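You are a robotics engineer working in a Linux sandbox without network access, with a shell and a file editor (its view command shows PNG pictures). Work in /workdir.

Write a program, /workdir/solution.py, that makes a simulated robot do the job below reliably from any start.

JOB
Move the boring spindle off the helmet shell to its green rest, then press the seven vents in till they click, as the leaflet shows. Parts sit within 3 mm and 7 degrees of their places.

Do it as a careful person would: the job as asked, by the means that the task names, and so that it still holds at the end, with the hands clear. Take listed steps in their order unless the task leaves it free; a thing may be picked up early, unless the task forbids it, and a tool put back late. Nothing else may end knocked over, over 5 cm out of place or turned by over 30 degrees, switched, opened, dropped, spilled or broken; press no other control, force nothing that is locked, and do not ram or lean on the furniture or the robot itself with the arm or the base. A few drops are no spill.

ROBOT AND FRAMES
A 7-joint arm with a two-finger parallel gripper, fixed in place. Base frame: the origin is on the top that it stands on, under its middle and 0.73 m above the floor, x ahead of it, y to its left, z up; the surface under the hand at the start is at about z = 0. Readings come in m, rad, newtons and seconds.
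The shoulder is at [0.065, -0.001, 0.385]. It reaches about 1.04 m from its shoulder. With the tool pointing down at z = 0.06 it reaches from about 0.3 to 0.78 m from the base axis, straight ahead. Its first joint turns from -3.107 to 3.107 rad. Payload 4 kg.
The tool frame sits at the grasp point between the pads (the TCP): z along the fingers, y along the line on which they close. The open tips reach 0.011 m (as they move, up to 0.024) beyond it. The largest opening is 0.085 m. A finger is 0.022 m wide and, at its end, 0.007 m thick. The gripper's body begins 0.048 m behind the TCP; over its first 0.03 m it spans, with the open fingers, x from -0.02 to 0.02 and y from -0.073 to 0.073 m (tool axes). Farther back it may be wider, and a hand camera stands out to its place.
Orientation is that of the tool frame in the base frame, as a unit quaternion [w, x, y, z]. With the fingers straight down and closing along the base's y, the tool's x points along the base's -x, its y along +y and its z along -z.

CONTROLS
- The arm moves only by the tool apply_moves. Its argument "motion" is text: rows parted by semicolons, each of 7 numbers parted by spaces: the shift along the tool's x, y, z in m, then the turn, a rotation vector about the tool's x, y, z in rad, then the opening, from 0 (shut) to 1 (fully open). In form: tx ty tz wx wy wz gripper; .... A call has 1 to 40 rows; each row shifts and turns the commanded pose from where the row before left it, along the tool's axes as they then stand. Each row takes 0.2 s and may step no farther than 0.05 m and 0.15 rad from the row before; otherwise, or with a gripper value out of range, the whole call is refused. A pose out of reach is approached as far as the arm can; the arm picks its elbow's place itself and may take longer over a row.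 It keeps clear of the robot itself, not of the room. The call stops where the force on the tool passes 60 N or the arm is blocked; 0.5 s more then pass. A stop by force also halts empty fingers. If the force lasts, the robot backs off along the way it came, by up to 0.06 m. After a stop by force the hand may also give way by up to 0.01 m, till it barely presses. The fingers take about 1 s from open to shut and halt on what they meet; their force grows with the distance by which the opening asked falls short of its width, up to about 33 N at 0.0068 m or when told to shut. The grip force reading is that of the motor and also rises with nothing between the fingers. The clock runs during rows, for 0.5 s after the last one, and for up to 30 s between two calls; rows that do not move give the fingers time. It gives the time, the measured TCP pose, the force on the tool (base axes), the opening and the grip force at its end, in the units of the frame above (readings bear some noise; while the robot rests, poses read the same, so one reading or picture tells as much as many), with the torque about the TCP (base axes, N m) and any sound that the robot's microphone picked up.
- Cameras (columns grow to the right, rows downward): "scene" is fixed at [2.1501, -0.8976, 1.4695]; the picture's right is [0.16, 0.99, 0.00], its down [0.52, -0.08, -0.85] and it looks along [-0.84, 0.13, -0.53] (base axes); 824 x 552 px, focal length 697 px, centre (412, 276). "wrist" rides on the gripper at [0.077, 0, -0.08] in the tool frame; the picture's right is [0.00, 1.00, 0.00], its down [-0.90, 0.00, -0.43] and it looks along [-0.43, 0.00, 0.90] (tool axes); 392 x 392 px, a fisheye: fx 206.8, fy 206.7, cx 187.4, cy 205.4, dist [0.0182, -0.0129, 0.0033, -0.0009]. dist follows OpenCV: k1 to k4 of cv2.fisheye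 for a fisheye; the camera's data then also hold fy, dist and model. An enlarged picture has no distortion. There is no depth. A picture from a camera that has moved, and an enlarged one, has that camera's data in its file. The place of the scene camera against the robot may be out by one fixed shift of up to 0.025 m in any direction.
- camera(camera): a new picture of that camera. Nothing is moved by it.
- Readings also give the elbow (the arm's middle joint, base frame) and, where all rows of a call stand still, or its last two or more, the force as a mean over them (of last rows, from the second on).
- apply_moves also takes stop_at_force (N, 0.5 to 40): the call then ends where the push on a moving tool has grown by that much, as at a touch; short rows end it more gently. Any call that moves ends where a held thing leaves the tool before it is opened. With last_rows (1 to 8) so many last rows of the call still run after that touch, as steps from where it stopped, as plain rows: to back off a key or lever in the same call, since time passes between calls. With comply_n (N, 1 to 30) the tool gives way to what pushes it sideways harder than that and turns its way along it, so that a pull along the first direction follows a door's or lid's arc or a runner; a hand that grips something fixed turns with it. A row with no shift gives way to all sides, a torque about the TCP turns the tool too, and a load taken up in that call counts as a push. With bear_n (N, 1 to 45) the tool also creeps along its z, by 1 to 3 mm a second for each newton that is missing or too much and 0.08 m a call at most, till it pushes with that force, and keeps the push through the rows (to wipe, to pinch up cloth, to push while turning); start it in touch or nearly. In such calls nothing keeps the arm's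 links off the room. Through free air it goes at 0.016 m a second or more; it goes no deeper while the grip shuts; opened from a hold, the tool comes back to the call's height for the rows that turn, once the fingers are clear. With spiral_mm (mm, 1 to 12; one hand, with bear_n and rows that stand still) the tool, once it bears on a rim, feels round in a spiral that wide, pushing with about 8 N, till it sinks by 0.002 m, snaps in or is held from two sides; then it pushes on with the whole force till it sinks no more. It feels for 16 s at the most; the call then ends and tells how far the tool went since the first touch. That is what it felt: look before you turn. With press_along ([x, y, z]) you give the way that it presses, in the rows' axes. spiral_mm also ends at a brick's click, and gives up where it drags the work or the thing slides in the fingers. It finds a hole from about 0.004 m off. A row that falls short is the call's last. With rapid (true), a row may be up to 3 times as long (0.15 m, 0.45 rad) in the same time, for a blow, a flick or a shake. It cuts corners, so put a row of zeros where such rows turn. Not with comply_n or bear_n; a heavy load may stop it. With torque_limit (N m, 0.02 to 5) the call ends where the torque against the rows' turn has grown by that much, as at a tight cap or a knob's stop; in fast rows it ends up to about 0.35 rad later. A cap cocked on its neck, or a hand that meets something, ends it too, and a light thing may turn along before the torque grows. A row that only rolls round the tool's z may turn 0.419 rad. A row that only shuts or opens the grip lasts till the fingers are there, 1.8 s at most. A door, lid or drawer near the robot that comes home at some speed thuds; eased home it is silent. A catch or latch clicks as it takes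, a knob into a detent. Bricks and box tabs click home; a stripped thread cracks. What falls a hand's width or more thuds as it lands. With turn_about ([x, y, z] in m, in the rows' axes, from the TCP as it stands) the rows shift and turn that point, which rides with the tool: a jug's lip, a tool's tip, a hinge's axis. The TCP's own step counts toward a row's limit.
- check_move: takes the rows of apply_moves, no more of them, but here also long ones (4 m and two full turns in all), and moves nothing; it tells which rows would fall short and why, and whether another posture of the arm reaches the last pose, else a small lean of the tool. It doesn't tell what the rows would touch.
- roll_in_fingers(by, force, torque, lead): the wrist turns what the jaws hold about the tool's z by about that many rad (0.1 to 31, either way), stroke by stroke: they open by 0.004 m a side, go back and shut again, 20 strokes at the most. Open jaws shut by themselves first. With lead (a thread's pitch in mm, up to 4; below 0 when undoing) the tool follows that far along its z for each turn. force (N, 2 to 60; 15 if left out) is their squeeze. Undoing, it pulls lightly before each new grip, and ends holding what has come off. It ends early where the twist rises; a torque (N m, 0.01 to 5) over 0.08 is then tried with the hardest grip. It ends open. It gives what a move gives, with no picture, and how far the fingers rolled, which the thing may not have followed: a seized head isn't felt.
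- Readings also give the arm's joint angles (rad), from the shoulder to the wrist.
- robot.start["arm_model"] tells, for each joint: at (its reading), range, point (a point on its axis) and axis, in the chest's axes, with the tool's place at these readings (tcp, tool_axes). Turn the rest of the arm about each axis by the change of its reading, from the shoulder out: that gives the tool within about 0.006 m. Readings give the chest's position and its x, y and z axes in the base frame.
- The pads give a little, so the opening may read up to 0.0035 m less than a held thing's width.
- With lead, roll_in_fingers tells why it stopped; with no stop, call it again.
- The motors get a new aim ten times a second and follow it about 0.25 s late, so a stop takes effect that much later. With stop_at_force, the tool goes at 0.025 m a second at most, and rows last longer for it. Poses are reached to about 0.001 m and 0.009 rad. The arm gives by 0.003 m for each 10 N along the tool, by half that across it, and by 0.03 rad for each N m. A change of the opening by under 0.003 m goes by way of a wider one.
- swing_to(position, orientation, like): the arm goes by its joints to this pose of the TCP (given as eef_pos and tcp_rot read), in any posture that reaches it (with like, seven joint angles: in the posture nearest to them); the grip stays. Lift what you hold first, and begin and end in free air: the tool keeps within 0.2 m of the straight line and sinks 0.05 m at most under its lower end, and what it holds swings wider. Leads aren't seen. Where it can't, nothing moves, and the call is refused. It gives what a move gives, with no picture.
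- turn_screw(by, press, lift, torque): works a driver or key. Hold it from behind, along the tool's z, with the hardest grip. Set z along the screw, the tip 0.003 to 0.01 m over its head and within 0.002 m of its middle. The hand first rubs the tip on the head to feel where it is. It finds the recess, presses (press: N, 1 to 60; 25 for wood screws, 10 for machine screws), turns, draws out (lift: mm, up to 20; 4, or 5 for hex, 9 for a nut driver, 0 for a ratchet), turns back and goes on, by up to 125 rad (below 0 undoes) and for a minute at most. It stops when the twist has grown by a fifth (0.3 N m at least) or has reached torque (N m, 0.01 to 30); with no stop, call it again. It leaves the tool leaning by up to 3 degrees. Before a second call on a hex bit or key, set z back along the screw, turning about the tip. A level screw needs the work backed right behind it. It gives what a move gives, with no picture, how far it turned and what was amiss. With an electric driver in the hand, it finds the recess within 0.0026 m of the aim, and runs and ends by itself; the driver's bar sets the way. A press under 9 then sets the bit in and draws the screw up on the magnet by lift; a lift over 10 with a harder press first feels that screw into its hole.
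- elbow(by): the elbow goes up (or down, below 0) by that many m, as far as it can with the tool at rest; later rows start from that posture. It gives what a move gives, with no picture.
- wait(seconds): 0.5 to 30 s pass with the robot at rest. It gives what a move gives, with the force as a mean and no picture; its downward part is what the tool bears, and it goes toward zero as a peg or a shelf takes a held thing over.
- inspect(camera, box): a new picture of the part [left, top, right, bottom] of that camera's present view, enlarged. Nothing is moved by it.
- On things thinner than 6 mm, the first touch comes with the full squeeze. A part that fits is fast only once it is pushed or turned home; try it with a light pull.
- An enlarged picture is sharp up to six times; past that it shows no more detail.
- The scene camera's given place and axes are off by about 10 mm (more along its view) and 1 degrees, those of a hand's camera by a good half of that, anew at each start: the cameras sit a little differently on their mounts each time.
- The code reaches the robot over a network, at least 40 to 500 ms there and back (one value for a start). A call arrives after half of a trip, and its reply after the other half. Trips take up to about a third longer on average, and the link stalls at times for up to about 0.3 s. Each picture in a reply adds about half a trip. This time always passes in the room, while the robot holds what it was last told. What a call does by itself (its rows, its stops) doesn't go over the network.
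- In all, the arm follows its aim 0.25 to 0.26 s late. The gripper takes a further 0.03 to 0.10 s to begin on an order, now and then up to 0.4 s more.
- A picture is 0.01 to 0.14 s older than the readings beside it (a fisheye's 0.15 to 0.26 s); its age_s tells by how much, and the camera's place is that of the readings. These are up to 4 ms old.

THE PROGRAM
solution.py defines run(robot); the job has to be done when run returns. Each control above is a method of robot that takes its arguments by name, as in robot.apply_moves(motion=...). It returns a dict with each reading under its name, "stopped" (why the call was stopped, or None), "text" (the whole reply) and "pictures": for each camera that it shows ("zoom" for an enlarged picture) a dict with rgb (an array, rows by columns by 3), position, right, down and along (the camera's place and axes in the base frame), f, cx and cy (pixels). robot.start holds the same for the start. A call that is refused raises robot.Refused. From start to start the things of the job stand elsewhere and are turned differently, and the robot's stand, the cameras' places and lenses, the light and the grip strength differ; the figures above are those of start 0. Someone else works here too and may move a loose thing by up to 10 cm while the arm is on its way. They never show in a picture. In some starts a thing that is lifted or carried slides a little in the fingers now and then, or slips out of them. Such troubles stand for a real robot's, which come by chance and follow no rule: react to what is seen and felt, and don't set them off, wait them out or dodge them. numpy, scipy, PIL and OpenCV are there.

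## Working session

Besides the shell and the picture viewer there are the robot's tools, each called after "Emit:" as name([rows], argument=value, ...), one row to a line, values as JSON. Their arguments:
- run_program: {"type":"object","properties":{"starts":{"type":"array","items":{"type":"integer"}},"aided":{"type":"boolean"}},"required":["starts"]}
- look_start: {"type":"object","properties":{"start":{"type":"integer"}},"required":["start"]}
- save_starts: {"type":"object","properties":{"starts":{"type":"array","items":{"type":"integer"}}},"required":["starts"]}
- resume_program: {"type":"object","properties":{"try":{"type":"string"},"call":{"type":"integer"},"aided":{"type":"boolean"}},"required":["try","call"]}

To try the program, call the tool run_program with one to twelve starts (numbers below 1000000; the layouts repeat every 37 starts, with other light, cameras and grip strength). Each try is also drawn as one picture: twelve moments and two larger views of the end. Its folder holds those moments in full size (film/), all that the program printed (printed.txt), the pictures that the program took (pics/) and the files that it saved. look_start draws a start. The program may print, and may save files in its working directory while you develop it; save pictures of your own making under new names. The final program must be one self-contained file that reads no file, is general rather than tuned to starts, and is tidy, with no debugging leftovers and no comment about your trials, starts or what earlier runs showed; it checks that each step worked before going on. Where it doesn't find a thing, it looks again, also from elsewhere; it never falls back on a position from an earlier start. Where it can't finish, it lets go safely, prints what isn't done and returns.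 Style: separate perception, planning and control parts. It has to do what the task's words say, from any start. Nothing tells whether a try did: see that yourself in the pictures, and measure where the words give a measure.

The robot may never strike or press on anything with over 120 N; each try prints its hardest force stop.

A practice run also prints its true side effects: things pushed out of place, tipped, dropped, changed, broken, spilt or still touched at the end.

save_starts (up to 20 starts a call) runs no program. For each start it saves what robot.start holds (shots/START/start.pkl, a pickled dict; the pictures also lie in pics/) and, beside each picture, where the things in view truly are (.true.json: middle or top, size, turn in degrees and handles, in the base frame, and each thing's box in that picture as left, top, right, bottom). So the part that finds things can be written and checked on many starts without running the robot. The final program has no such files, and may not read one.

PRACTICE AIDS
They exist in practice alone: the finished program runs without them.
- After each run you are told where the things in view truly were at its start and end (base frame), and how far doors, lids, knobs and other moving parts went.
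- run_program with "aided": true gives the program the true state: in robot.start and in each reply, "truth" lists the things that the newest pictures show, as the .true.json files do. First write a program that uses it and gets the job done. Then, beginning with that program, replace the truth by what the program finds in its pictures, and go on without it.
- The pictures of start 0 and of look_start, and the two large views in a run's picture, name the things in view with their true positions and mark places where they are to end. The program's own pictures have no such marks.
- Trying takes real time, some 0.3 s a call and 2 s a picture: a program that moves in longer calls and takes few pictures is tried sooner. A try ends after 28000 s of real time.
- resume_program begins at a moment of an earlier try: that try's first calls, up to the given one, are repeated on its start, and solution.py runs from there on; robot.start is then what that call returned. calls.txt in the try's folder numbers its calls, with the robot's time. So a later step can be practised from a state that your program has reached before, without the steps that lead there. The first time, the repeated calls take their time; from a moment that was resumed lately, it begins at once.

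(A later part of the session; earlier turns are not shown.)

View /workdir/runs/014_start8/film.png

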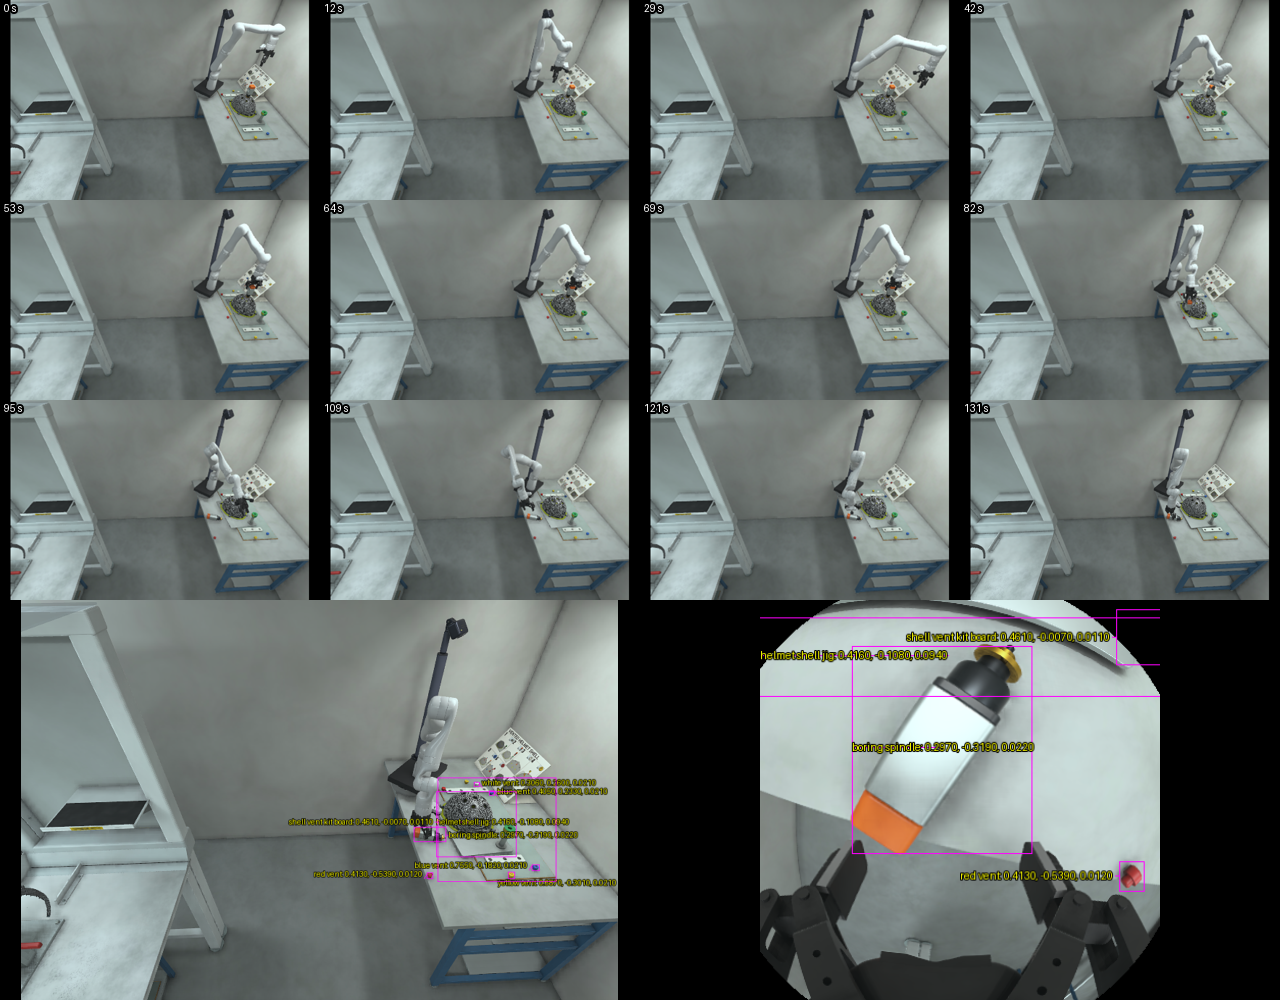

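```bash
cd /workdir && wc -l src/*.py && cat src/00_head.py src/10_cam.py
```

```text
  195 src/00_head.py
  130 src/10_cam.py
  117 src/11_calib.py
  189 src/12_vent.py
  403 src/20_plan.py
  119 src/30_control.py
  416 src/40_job.py
 1569 total
"""Vented helmet shell: park the boring spindle on its rest, then press the seven vents in.

Sections: geometry, drawings, perception, planning, control, the job.
Lengths are in m and angles in rad; coordinates are the base frame's unless named otherwise.
"""
from dataclasses import dataclass, replace
from itertools import islice

import cv2
import numpy as np
from scipy.ndimage import map_coordinates, maximum_filter
from scipy.optimize import least_squares, minimize
from scipy.sparse.csgraph import dijkstra
from scipy.spatial.transform import Rotation

# ======================================================================================
# Geometry
# ======================================================================================

EX, EY, UP = np.eye(3)


def dot(a, b):
    return np.einsum("...i,...i->...", a, b)


def norm(v):
    return np.sqrt(dot(v, v))


def unit(v):
    v = np.asarray(v, float)
    return v / np.maximum(norm(v), 1e-12)[..., None]


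def angle(a, b):
    return np.arccos(np.clip(dot(unit(a), unit(b)), -1, 1))


def wrap(angles):
    return (angles + np.pi) % (2 * np.pi) - np.pi


def turn(vectors):
    """Rotation matrices of rotation vectors."""
    vectors = np.asarray(vectors, float)
    return Rotation.from_rotvec(vectors.reshape(-1, 3)).as_matrix().reshape(*vectors.shape, 3)


def turn_about(axis, angles):
    return turn(np.multiply.outer(angles, axis))


def turn_onto(a, b):
    """The least rotation that takes direction a onto direction b."""
    axis = np.cross(a, b)
    return turn((unit(axis) if norm(axis) > 1e-9 else across(a)[0]) * angle(a, b))


def across(axis):
    """Two unit vectors square to the axis and to each other; the first one is level."""
    first = unit(np.cross(UP, axis)) if norm(axis[:2]) > 1e-6 else EY
    return first, np.cross(axis, first)


def circle(count):
    return np.linspace(0, 2 * np.pi, count, endpoint=False)


def spokes(axis, count):
    a, b = across(axis)
    return np.outer(np.cos(circle(count)), a) + np.outer(np.sin(circle(count)), b)


def grid(*axes):
    return np.stack(np.meshgrid(*axes, indexing="ij"), -1).reshape(-1, len(axes))


def steps(low, high, step):
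    return np.arange(low, high + step / 2, step)


@dataclass(eq=False)
class Frame:
    """A place and three axes (the columns of R)."""
    p: np.ndarray
    R: np.ndarray

    def out(self, local):
        return self.p + np.asarray(local) @ self.R.T

    def local(self, points):
        return (points - self.p) @ self.R

    def shifted(self, by):
        return Frame(self.p + by, self.R)

    def backed(self, distance):
        return self.shifted(-distance * self.R[:, 2])


def level_frame(x, y, yaw):
    return Frame(np.array([x, y, 0.0]), turn(UP * yaw))


@dataclass(eq=False)
class Part:
    """A round thing. For a vent: the middle of its head, and its axis from stem to head."""
    centre: np.ndarray
    axis: np.ndarray
    colour: str = ""
    score: float = 0.0

    def within(self, frame):
        return replace(self, centre=frame.local(self.centre), axis=self.axis @ frame.R)

    def out_of(self, frame):
        return replace(self, centre=frame.out(self.centre), axis=frame.R @ self.axis)

    def shifted(self, by):
        return replace(self, centre=self.centre + by)


# ======================================================================================
# Drawings
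# ======================================================================================

# A vent's outline as (radius, height over the middle of its head), from stem to top.
VENT_PROFILE = np.array([(0.0064, -0.0155), (0.0078, -0.0141), (0.0078, -0.0065),
                         (0.012, -0.0065), (0.012, 0.0043), (0.0102, 0.0065)])
VENT_TARGET_RINGS = (0.00233, 0.00424, 0.0055)
HEAD_RADIUS, HEAD_HALF, STEM_RADIUS, STEM_LENGTH = 0.012, 0.0065, 0.0078, 0.009


def vent_height(axis):
    """How high the middle of a vent's head stands over its lowest point."""
    return np.max(VENT_PROFILE @ [norm(axis[:2]), -axis[2]])


# The jig's frame lies under the crown hole, with x towards the rest and y towards the leaflet.
# The collars are listed in the leaflet's order, each with the colour of its vent.
COLLARS = [Part(np.array(centre), unit(axis), colour) for colour, centre, axis in (
    ("white", (0.0, 0.0, 0.181), (0, 0, 1)),
    ("yellow", (-0.0552, -0.0318, 0.1664), (-0.42, -0.35, 1)),
    ("yellow", (-0.0530, 0.0303, 0.1665), (-0.42, 0.35, 1)),
    ("blue", (-0.0005, -0.0493, 0.1668), (0, -0.68, 1)),
    ("blue", (-0.0005, 0.0519, 0.1665), (0, 0.64, 1)),
    ("red", (0.0488, -0.0288, 0.1668), (0.44, -0.39, 1)),
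    ("red", (0.0542, 0.0308, 0.1670), (0.46, 0.32, 1)))]
COLLAR_RADIUS = 0.0134
RACKS = [grid([-0.2285], steps(-0.1106, 0.0994, 0.07), [0.022]),
         grid([0.2923], steps(-0.1053, 0.0347, 0.07), [0.022])]
RACK_HOLE_RADIUS = 0.0083
REST_TOP, REST_RADIUS, REST_DEPTH = np.array([0.1915, 0.0851, 0.146]), 0.024, 0.024
SHELL_CENTRE, SHELL_HALF = np.array([0, 0, 0.025]), np.array([0.145, 0.117, 0.155])
# Board, jig plate and racks as (x from, x to, y from, y to, top).
SLABS = np.array([(-0.364, 0.396, -0.164, 0.156, 0.010), (-0.163, 0.232, -0.129, 0.131, 0.020),
                  (-0.250, -0.207, -0.132, 0.121, 0.022), (0.271, 0.314, -0.127, 0.056, 0.022)])
CLAMPS = grid([-0.117, 0.111], [-0.097, 0.097], [0.03])
# Convex bodies as faces (outward normal, offset): the leaflet on its stand and the two walls.
SURROUNDINGS = [np.array([(1, 0, 0, -0.105), (0, -0.805, 0.593, -0.130), (0, 0, 1, 0.275)]),
                np.array([(1, 0, 0, -0.60)]), np.array([(0, -1, 0, -0.37)])]

# The spindle's heights are over the flange that it stands on.
SPINDLE_TOP, SPINDLE_GRIP, SPINDLE_BIT, CAP_DEPTH = 0.138, 0.120, 0.017, 0.026
BODY_WIDTH, CAP_WIDTH = 0.040, 0.044

# The robot: its links, its joint ranges, and the stand as a box and as upright cylinders
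# (x, y, radius, from z, to z).
SHOULDER, UPPER_ARM, FOREARM, HAND_LENGTH = np.array([0.06, 0, 0.3848]), 0.4208, 0.3143, 0.3095
JOINT_LOW = np.array([-3.05, -2.19, -3.05, 0.04, -3.05, -2.04, -3.05])
JOINT_HIGH = np.array([3.05, 2.19, 3.05, 2.53, 3.05, 2.04, 3.05])
STAND_PLATE = np.array([(-0.10, -0.14, 0.07), (0.11, 0.21, 0.10)])
STAND_POSTS = [(0, 0, 0.11, -0.1, 0.07), (0.06, 0, 0.05, 0.1, 0.44),
               (-0.067, 0.167, 0.045, 0.1, 0.13), (-0.067, 0.167, 0.03, 0.1, 0.9),
               (-0.067, 0.167, 0.08, 0.86, 1.2)]
CAMERA = Frame(np.array([0.077, 0, -0.08]), np.c_[EY, unit([-0.9027, 0, -0.4302]),
                                                  unit([-0.4302, 0, 0.9027])])
TOOL_DOWN = np.diag([-1.0, 1.0, -1.0])
PAD_HALF, PAD_TIP, FULL_OPENING = 0.011, 0.024, 0.085


def hand_balls(opening):
    """The hand in the tool frame, as balls (x, y, z, radius) that include a small margin."""
    w = opening / 2
    pad = grid([-PAD_HALF, 0, PAD_HALF], [w, w + 0.007], [PAD_TIP], [0.001])
    side = np.r_[pad, grid([-0.0075, 0.0075], [w + 0.0035], [0.016, 0.004], [0.0055]),
                 [(0, w + 0.007, 0.010, 0.009), (0, w + 0.009, -0.006, 0.013),
                  (0, w + 0.017, -0.027, 0.023), (0, 0.045, -0.055, 0.027),
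                  (0, 0.043, -0.082, 0.028), (0, 0.015, -0.072, 0.03),
                  (-0.042, 0.012, -0.102, 0.03), (0.055, 0.028, -0.152, 0.034)]]
    middle = grid([0], [0], steps(-0.31, -0.11, 0.04), [0.052])
    return np.r_[side, side * [1, -1, 1, 1], middle, [(0.08, 0, -0.096, 0.036)]]


# ======================================================================================
# Perception
# ======================================================================================

class Picture:
    """An image with its camera. `mount` is the camera's error: a shift and a turn."""

    def __init__(self, data, mount=np.zeros(6)):
        self.data = data
        self.rgb = np.asarray(data["rgb"], np.float32)
        axes = Rotation.from_matrix(np.c_[data["right"], data["down"], data["along"]])
        self.given = Frame(np.array(data["position"], float), axes.as_matrix())
        self.camera = Frame(self.given.out(mount[:3]), self.given.R @ turn(mount[3:]))
        self.focal = np.array([data["f"], data.get("fy", data["f"])])
        self.middle = np.array([data["cx"], data["cy"]]) - 0.5
        self.fisheye = data.get("model") == "fisheye"

    def _stretch(self, theta):
        return np.polyval(np.r_[self.data["dist"][::-1], 1], theta ** 2)

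    def project(self, points):
        v = self.camera.local(points)
        if not self.fisheye:
            return v[..., :2] / np.maximum(v[..., 2:], 1e-6) * self.focal + self.middle
        theta = np.arctan2(norm(v[..., :2]), v[..., 2])
        return unit(v[..., :2]) * (theta * self._stretch(theta))[..., None] * self.focal + self.middle

    def rays(self, pixels):
        xy = (np.asarray(pixels, float) - self.middle) / self.focal
        if not self.fisheye:
            return unit(np.concatenate([xy, np.ones_like(xy[..., :1])], -1)) @ self.camera.R.T
        theta = norm(xy)
        for _ in range(6):
            theta = norm(xy) / self._stretch(theta)
        theta = theta[..., None]
        return np.concatenate([unit(xy) * np.sin(theta), np.cos(theta)], -1) @ self.camera.R.T

    def on_plane(self, pixels, height):
        rays = self.rays(pixels)
        return self.camera.p + rays * (height - self.camera.p[2]) / rays[..., 2:]

    def pixel_size(self, points):
        return norm(points - self.camera.p) / self.focal[0]

    def shows(self, points, radius):
        """Whether things of that radius at the points lie wholly within the picture."""
        pixels, border = self.project(points), (radius / self.pixel_size(points))[..., None]
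        size = np.array(self.rgb.shape[1::-1])
        return np.all((pixels > border) & (pixels < size - border), -1)

    def colours(self, points):
        """The colours seen at an (n, m, 3) array of points."""
        pixels = self.project(points).astype(np.float32)
        return cv2.remap(self.rgb, pixels, None, cv2.INTER_LINEAR, borderMode=cv2.BORDER_REPLICATE)

    def plane(self, centre, a, b, offsets):
        """The picture as painted on the plane through the centre; a runs along its rows."""
        return self.colours(centre + offsets[None, :, None] * a + offsets[:, None, None] * b)

    def patch(self, point, step, half):
        """A pinhole picture aimed at the point, with `step` m to a pixel there."""
        along = unit(point - self.camera.p)
        right = unit(np.cross(self.camera.R[:, 1], along))
        down = np.cross(along, right)
        fine = max(1, round(step / self.pixel_size(point)))
        size = 2 * int(half / step)
        offsets = (np.arange(size * fine) + 0.5 - size * fine / 2) * step / fine
        rgb = cv2.resize(self.plane(point, right, down, offsets), (size, size),
                         interpolation=cv2.INTER_AREA)
        return Picture(dict(rgb=rgb, position=self.camera.p, right=right, down=down, along=along,
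                            f=norm(point - self.camera.p) / step, cx=size / 2, cy=size / 2))


def sample(image, pixels):
    return map_coordinates(image, [pixels[..., 1], pixels[..., 0]], order=1, mode="nearest")


HUES = {"red": (0, 14), "orange": (21, 11), "yellow": (50, 16), "green": (140, 30), "blue": (220, 28)}


def has_colour(rgb, name):
    hue, saturation, value = np.moveaxis(cv2.cvtColor(rgb / 255, cv2.COLOR_RGB2HSV), -1, 0)
    if name == "white":
        return (saturation < 0.3) & (value > 0.15)
    middle, width = HUES[name]
    return (np.abs((hue - middle + 180) % 360 - 180) < width) & (saturation > 0.35) & (value > 0.12)


def blobs(picture, colour, height, width):
    """Patches of a colour that could be a thing of that width and height: (place, misfit)."""
    mask = cv2.morphologyEx(has_colour(picture.rgb, colour).astype(np.uint8), cv2.MORPH_OPEN,
                            np.ones((3, 3), np.uint8))
    _, _, stats, centres = cv2.connectedComponentsWithStats(mask)
    found = []
    for area, centre in zip(stats[1:, cv2.CC_STAT_AREA], centres[1:]):
        place = picture.on_plane(centre, height)
        misfit = abs(np.log(np.sqrt(area) * picture.pixel_size(place) / width))
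        if picture.rays(centre)[2] < -0.1 and misfit < 0.6:
            found.append((place, misfit))
    return found


def find_jig(picture):
    """The jig's frame, roughly, from the spindle's orange cap and the green rest; or None."""
    cap_height = COLLARS[0].centre[2] + SPINDLE_TOP - CAP_DEPTH / 2
    best, least = None, np.inf
    for cap, cap_misfit in blobs(picture, "orange", cap_height, CAP_WIDTH):
        for rest, rest_misfit in blobs(picture, "green", REST_TOP[2] - REST_DEPTH / 3, 0.04):
            span = (rest - cap)[:2]
            stretch = abs(norm(span) - norm(REST_TOP[:2]))
            misfit = cap_misfit + rest_misfit + stretch / 0.03
            if stretch < 0.035 and misfit < least:
                yaw = np.arctan2(span[1], span[0]) - np.arctan2(REST_TOP[1], REST_TOP[0])
                best, least = level_frame(cap[0], cap[1], yaw), misfit
    return best


def find_cap(picture, top):
    """The frame of the spindle's square top, seen from above near that point; or None."""
    offsets = steps(-0.06, 0.06, 0.0004)
    mask = has_colour(picture.plane(top, EX, EY, offsets), "orange").astype(np.uint8)
    mask = cv2.morphologyEx(mask, cv2.MORPH_OPEN, np.ones((9, 9), np.uint8))
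    for contour in cv2.findContours(mask, cv2.RETR_EXTERNAL, cv2.CHAIN_APPROX_NONE)[0]:
        (u, v), sides, degrees = cv2.minAreaRect(contour)
        if np.all(np.abs(np.array(sides) * 0.0004 - CAP_WIDTH) < 0.005):
            place = top + np.array([u * 0.0004 + offsets[0], v * 0.0004 + offsets[0], 0])
            return Frame(place, turn(UP * np.radians(degrees)))
    return None
```

```bash
cd /workdir && cat src/11_calib.py src/12_vent.py
```

```text
# The round marks that the camera is calibrated on, in groups that are fixed to each other:
# (marks, their radius, how far the group may stand from its drawn place).
MARKS = [([collar], COLLAR_RADIUS, 0.002) for collar in COLLARS[1:]]
MARKS += [([Part(hole, UP) for hole in holes], RACK_HOLE_RADIUS, 0.002) for holes in RACKS]
MARKS += [([Part(REST_TOP, UP, "green")], REST_RADIUS, 0.002)]


@dataclass
class Survey:
    """What is known of the fixed things: the jig's frame, the camera's mounting error, and how
    far each group of marks stands from its drawn place."""
    jig: Frame
    mount: np.ndarray
    offsets: np.ndarray

    def discs(self):
        """The marks in the base frame, with their radii."""
        return [(mark.shifted(offset @ across(mark.axis)).out_of(self.jig), radius)
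                for (marks, radius, _), offset in zip(MARKS, self.offsets) for mark in marks]

    def collars(self):
        return [COLLARS[0].out_of(self.jig)] + [disc for disc, _ in self.discs()[:len(COLLARS) - 1]]

    def rest(self):
        return self.discs()[-1][0].centre


def sight_disc(picture, disc, radius, reach):
    """The pixel of the middle of a dark or green disc that is within `reach` of its place."""
    step, band = 0.0004, np.clip(reach / 5, 0.001, 0.003)
    a, b = across(disc.axis)
    n, m = int(reach / step), int((radius + 2 * band) / step)
    rgb = np.log(picture.plane(disc.centre, a, b, np.arange(-n - m, n + m + 1) * step) + 20)
    shade = rgb[..., 0] - rgb[..., 1] if disc.colour == "green" else rgb.mean(-1)
    offsets = np.arange(-m, m + 1) * step
    beyond = (np.hypot(*np.meshgrid(offsets, offsets)) - radius) / band
    kernel = beyond * np.exp(-beyond ** 2)
    kernel /= np.where(kernel > 0, kernel[kernel > 0].sum(), -kernel[kernel < 0].sum())
    contrast = cv2.matchTemplate(shade, kernel.astype(np.float32), cv2.TM_CCORR)
    _, top, _, (u, v) = cv2.minMaxLoc(contrast)
    if top < 0.12 or not (0 < u < 2 * n and 0 < v < 2 * n):
        return None
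    du, dv = ((high - low) / (2 * (2 * top - low - high) + 1e-9) for low, high in
              (contrast[v, [u - 1, u + 1]], contrast[[v - 1, v + 1], u]))
    return picture.project(disc.centre + step * ((u - n + du) * a + (v - n + dv) * b))


def adjust(survey, views, reach, tolerance):
    """Sight the discs in the views (picture data, which discs are unhidden in it) and fit the
    survey to them. Returns the new survey and the misses of the sightings."""
    sightings = []
    for data, unhidden in views:
        picture = Picture(data, survey.mount)
        for index, (disc, radius) in enumerate(survey.discs()):
            facing = angle(disc.axis, picture.camera.p - disc.centre) < 0.85
            if unhidden[index] and facing and picture.shows(disc.centre, radius + 0.004):
                pixel = sight_disc(picture, disc, radius, reach)
                if pixel is not None:
                    sightings.append((index, picture.given.p, picture.given.R,
                                      picture.rays(pixel) @ picture.camera.R))
    if len(sightings) < 12:
        return survey, np.full(1, np.inf)
    index, eyes, axes, rays = (np.array(column) for column in zip(*sightings))

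    def unpack(x):
        return Survey(Frame(survey.jig.p + [*x[:2], 0], turn(UP * x[2]) @ survey.jig.R),
                      x[3:9], x[9:].reshape(-1, 2))

    def misses(x):
        guess = unpack(x)
        points = np.array([disc.centre for disc, _ in guess.discs()])[index]
        seen = np.einsum("ni,nij->nj", points - eyes, axes) - guess.mount[:3]
        return np.cross(seen @ turn(guess.mount[3:]), rays)

    spread = np.r_[[0.008] * 3, [0.015] * 3, np.repeat([play for _, _, play in MARKS], 2)]
    fit = least_squares(lambda x: np.r_[misses(x).ravel() / tolerance, 0.3 * x[3:] / spread],
                        np.r_[0, 0, 0, survey.mount, survey.offsets.ravel()],
                        loss="cauchy", x_scale=0.01)
    return unpack(fit.x), norm(misses(fit.x))


def calibrate(survey, views):
    for reach, tolerance in ((0.024, 0.004), (0.010, 0.0015), (0.004, 0.0005), (0.003, 0.0004)):
        survey, misses = adjust(survey, views, reach, tolerance)
    return survey, misses


class GripWatch:
    """Follows the spindle's front face in the fingers, from its look when it was gripped."""

    def __init__(self, picture, tool):
        points = grid([BODY_WIDTH / 2], steps(-0.018, 0.018, 0.001),
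                      SPINDLE_GRIP - steps(0.04, 0.126, 0.001))
        self.points = points.reshape(37, -1, 3)
        self.first = self._face(picture, tool)

    def _face(self, picture, frame):
        face = np.log(picture.colours(frame.out(self.points)) + 20)
        detail = cv2.GaussianBlur(face, (0, 0), 0.7) - cv2.GaussianBlur(face, (0, 0), 4)
        return unit(np.tanh(detail / 0.1).ravel())

    def slip(self, picture, tool):
        """Where the spindle's grip point now is in the tool frame, and how sure that is."""
        def moved(x):
            return Frame(np.array([x[0], 0, x[1]]) * 0.001, turn(EY * x[2] * 0.02))

        def unlikeness(x):
            frame = moved(x)
            return -self.first @ self._face(picture, Frame(tool.out(frame.p), tool.R @ frame.R))

        guesses = sorted(grid(steps(-8, 8, 4), steps(-6, 24, 3), steps(-9, 9, 3)), key=unlikeness)
        best = min((minimize(unlikeness, x, method="Nelder-Mead",
                             options=dict(initial_simplex=x + np.eye(4, 3), xatol=0.03))
                    for x in guesses[:4]), key=lambda fit: fit.fun)
        return moved(best.x), -best.fun


def hidden_by_cylinder(points, eye, radius, low, high):
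    """Whether a cylinder on the z axis lies between the points and the eye."""
    ray = eye - points
    rise = np.where(np.abs(ray[:, 2]) < 1e-9, 1e-9, ray[:, 2])
    t0, t1 = np.sort([(low - points[:, 2]) / rise, (high - points[:, 2]) / rise], axis=0)
    t0 = np.maximum(t0, 0)
    t = np.clip(-dot(points[:, :2], ray[:, :2]) / (dot(ray[:, :2], ray[:, :2]) + 1e-12), t0, t1)
    return (t1 > t0) & (norm(points[:, :2] + ray[:, :2] * t[:, None]) < radius)


def vent_outline():
    """Points on the vent's circular edges in its own frame: their tangents, the normals of
    the two faces that meet there, and how clearly each edge shows."""
    profile = np.r_[[(0, VENT_PROFILE[0, 1])], VENT_PROFILE, [(0, HEAD_HALF)]]
    faces = unit(np.diff(profile, axis=0))[:, ::-1] * [1, -1]
    edges = [(*corner, faces[i], faces[i + 1], 1.0) for i, corner in enumerate(VENT_PROFILE)]
    edges[2] = (*VENT_PROFILE[2], faces[3], faces[3], 0.3)
    edges += [(r, HEAD_HALF, faces[-1], faces[-1], 1.0) for r in VENT_TARGET_RINGS]
    parts = []
    for r, h, face_a, face_b, weight in edges:
        out = spokes(UP, int(r * 5000))
        parts.append((out * r + UP * h, np.cross(UP, out), out * face_a[0] + UP * face_a[1],
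                      out * face_b[0] + UP * face_b[1], np.full(len(out), weight)))
    return [np.concatenate(column) for column in zip(*parts)]


VENT_OUTLINE = vent_outline()


def vent_edges(vent, eye):
    """Points, tangents and weights of the edges of a vent that are seen from the eye."""
    frame = Frame(vent.centre, np.c_[(*across(vent.axis), vent.axis)])
    eye = frame.local(eye)
    points, tangents, face_a, face_b, weights = VENT_OUTLINE
    sight = unit(eye - points)
    seen = np.maximum(dot(sight, face_a), dot(sight, face_b)) > 0.03
    points, tangents, weights = points[seen], tangents[seen], weights[seen]
    for (radius, low), (_, high) in (VENT_PROFILE[1:3], VENT_PROFILE[3:5]):
        if norm(eye[:2]) > 2 * radius:
            graze = np.arccos(radius / norm(eye[:2]))
            for bearing in np.arctan2(eye[1], eye[0]) + np.array([graze, -graze]):
                side = grid([radius * np.cos(bearing)], [radius * np.sin(bearing)],
                            np.linspace(low, high, 10)[1:-1])
                points, tangents = np.r_[points, side], np.r_[tangents, np.tile(UP, (8, 1))]
                weights = np.r_[weights, np.ones(8)]
    on_stem = (norm(points[:, :2]) < STEM_RADIUS + 1e-4) & (points[:, 2] < 0)
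    seen = ~(on_stem & hidden_by_cylinder(points, eye, HEAD_RADIUS, 1e-4 - HEAD_HALF, 0.005))
    seen &= ~hidden_by_cylinder(points, eye, STEM_RADIUS - 2e-4, VENT_PROFILE[1, 1], -HEAD_HALF)
    return frame.out(points[seen]), tangents[seen] @ frame.R.T, weights[seen]


class EdgeMap:
    """The strength and direction of the colour edges of a patch."""

    def __init__(self, patch, blur, spread):
        self.patch = patch
        image = cv2.GaussianBlur(np.log(patch.rgb + 30), (0, 0), blur)
        gx, gy = (cv2.Sobel(image, cv2.CV_32F, *order, scale=0.125) for order in ((1, 0), (0, 1)))
        tensor = np.dstack([dot(gx, gx) - dot(gy, gy), 2 * dot(gx, gy), dot(gx, gx) + dot(gy, gy)])
        self.tensor = cv2.GaussianBlur(tensor, (0, 0), 0.5)
        floor = max(0.02 ** 2, 4 * np.median(self.tensor[..., 2]))
        self.direction = cv2.GaussianBlur(self.tensor[..., :2] / (self.tensor[..., 2:] + floor),
                                          (0, 0), spread)

    def outline(self, vent):
        """The vent's edges in the patch: points, pixels, normals, doubled normals, weights."""
        points, tangents, weights = vent_edges(vent, self.patch.camera.p)
        pixels = self.patch.project(points)
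        along = self.patch.project(points + tangents * 1e-4) - pixels
        normals = unit(along)[:, ::-1] * [1, -1]
        doubled = np.c_[normals[:, 0] ** 2 - normals[:, 1] ** 2, 2 * normals[:, 0] * normals[:, 1]]
        weights = weights * norm(along)
        return points, pixels, normals, doubled, weights / weights.sum()

    def score(self, vent):
        """From 0 (chance) to 1: how well the picture's edges follow the vent's, in the
        direction in which they do so least."""
        _, pixels, normals, doubled, weights = self.outline(vent)
        support = sum(sample(self.direction[..., k], pixels) * doubled[:, k] for k in (0, 1))
        shares = weights[:, None] * (normals @ spokes(UP, 12)[:6, :2].T) ** 4
        return float(np.min(support @ shares / shares.sum(0)))

    def slide(self, vent, reach):
        """The vent shifted across the view, by `reach` at most, to where it fits best."""
        _, pixels, _, doubled, weights = self.outline(vent)
        step = self.patch.pixel_size(vent.centre)
        n = int(reach / step)
        pixels = np.round(pixels).astype(int)
        low, size = pixels.min(0), np.ptp(pixels, axis=0) + 1
        template = np.zeros((size[1], size[0], 2), np.float32)
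        np.add.at(template, tuple((pixels - low).T[::-1]), doubled * weights[:, None])
        window = cv2.warpAffine(self.direction, np.c_[np.eye(2), n - low], size + 2 * n)
        _, score, _, peak = cv2.minMaxLoc(cv2.matchTemplate(window, template, cv2.TM_CCORR))
        shift = self.patch.camera.R[:, :2] @ (np.array(peak) - n) * step
        return replace(vent, centre=vent.centre + shift, score=score)

    def enclosure(self, step):
        """For each pixel, how fully edges surround it at about a vent's radius."""
        strength = np.sqrt(np.maximum(self.tensor[..., 2], 0))
        floor = max(0.012, 2.5 * np.median(strength))
        n, sides = int(0.017 / step), []
        for dx, dy, _ in spokes(UP, 12):
            energy = (self.tensor @ np.float32([dx * dx - dy * dy, 2 * dx * dy, 1])) / 2
            ray = np.zeros((2 * n + 1, 2 * n + 1), np.uint8)
            for distance in np.arange(0.0085 / step, n):
                ray[round(n + dy * distance), round(n + dx * distance)] = 1
            sides.append(cv2.dilate(energy / (energy + floor ** 2), ray, borderValue=0))
        return cv2.GaussianBlur(np.sort(sides, axis=0)[:4].mean(0), (0, 0), 0.0015 / step)

    def settle(self, vent, reaches):
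        """Draw the vent's edges onto the nearest ones of the picture."""
        ways = np.diag([0.001] * 3 + [0.1] * 3)
        for reach in reaches:
            points, pixels, normals, doubled, weights = self.outline(vent)
            offsets = np.linspace(-reach, reach, 21)
            line = pixels[:, None] + normals[:, None] * offsets[:, None]
            strength = sum(sample(self.tensor[..., k], line) * doubled[:, k, None] for k in (0, 1))
            strength = np.sqrt(np.maximum(strength, 0))
            peaks = (strength[:, 1:-1] >= strength[:, :-2]) & (strength[:, 1:-1] > strength[:, 2:])
            merit = peaks * np.sqrt(strength[:, 1:-1]) * np.exp(-(offsets[1:-1] / reach) ** 2)
            best, rows = merit.argmax(1) + 1, np.arange(len(pixels))
            before, top, after = (strength[rows, best + k] for k in (-1, 0, 1))
            found = peaks[rows, best - 1]
            bend = np.where(found, 2 * top - before - after, 1) + 1e-9
            miss = offsets[best] + 0.05 * reach * (after - before) / bend
            weights = weights * found * top ** 2 / (top ** 2 + 0.015 ** 2)
            moves = [way[:3] + np.cross(way[3:], points - vent.centre) for way in ways]
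            slopes = np.array([dot(self.patch.project(points + move * 1e-3) - pixels, normals)
                               for move in moves]).T * 1e3
            change = np.zeros(6)
            for _ in range(4):
                trust = weights / (1 + ((miss - slopes @ change) / (0.3 * reach)) ** 2)
                normal = slopes.T @ (slopes * trust[:, None]) + 0.002 * np.eye(6)
                change = np.linalg.solve(normal, slopes.T @ (miss * trust))
            change = change @ ways
            vent = replace(vent.shifted(change[:3]), axis=turn(change[3:]) @ vent.axis)
        return replace(vent, score=self.score(vent))


def fit_vent(picture, point, axes, reach):
    """The vent that fits the picture best, within `reach` of the point, starting from these axes."""
    coarse = EdgeMap(picture.patch(point, 0.0005, reach + 0.024), 0.8, 0.9)
    rivals = []
    for vent in sorted((coarse.slide(Part(point, axis), reach) for axis in axes),
                       key=lambda v: -v.score):
        if len(rivals) < 5 and all(angle(vent.axis, other.axis) > 0.3 for other in rivals):
            rivals.append(vent)
    step = np.clip(0.7 * picture.pixel_size(point), 0.00015, 0.0004)
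    reaches = np.array([1.2, 1.0, 0.8, 0.6, 0.5, 0.4, 0.4]) * 1e-3 / step
    best = max((EdgeMap(picture.patch(vent.centre, step, 0.025), 1.0, 0.6).settle(vent, reaches)
                for vent in rivals), key=lambda v: v.score)
    return replace(best, colour=vent_colour(picture, best))


def vent_colour(picture, vent):
    sight = unit(vent.centre - picture.camera.p)
    rgb = picture.colours(vent.centre + np.multiply.outer(steps(0.003, 0.009, 0.002), spokes(sight, 16)))
    shares = {colour: has_colour(rgb, colour).mean() for colour in ("white", "yellow", "blue", "red")}
    colour = max(shares, key=shares.get)
    return colour if shares[colour] > 0.5 else ""


ALL_AXES = np.concatenate([[UP, -UP]] + [np.sin(t) * spokes(UP, int(16 * np.sin(t))) + np.cos(t) * UP
                                         for t in np.linspace(0, np.pi, 9)[1:-1]])
SURE, LIKELY = 0.5, 0.3


def find_vents(picture, cells, holes):
    """What may be vents at the cells (places where a vent's head could be), best first.
    Empty rack holes, which look much like a stem, are left out."""
    step, middle = 0.0008, cells.mean(0)
    patch = picture.patch(middle, step, norm(cells - middle).max() + 0.04)
    enclosure = EdgeMap(patch, 0.8, 0.9).enclosure(step)
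    peaks = np.argwhere((enclosure == maximum_filter(enclosure, 25)) & (enclosure > 0.6))
    inside, outside = (np.median(picture.colours(holes[:, None] + r * spokes(UP, 12)).max(-1), 1)
                       for r in (0.005, 0.016))
    empty = patch.project(holes[inside < 0.55 * outside])
    cell_pixels, found = patch.project(cells), []
    for row, column in sorted(peaks.tolist(), key=lambda peak: -enclosure[tuple(peak)]):
        cell = cells[norm(cell_pixels - (column, row)).argmin()]
        point = patch.on_plane((column, row), cell[2])
        if norm(point - cell) < 0.02 and picture.shows(point, 0.012) and len(found) < 8:
            vent = fit_vent(picture, point, ALL_AXES, 0.007)
            hole = vent.colour == "white" and any(norm(empty - patch.project(vent.centre)) < 0.012 / step)
            if vent.colour and vent.score > LIKELY and not hole:
                found.append(vent)
    return sorted(found, key=lambda v: -v.score)
```

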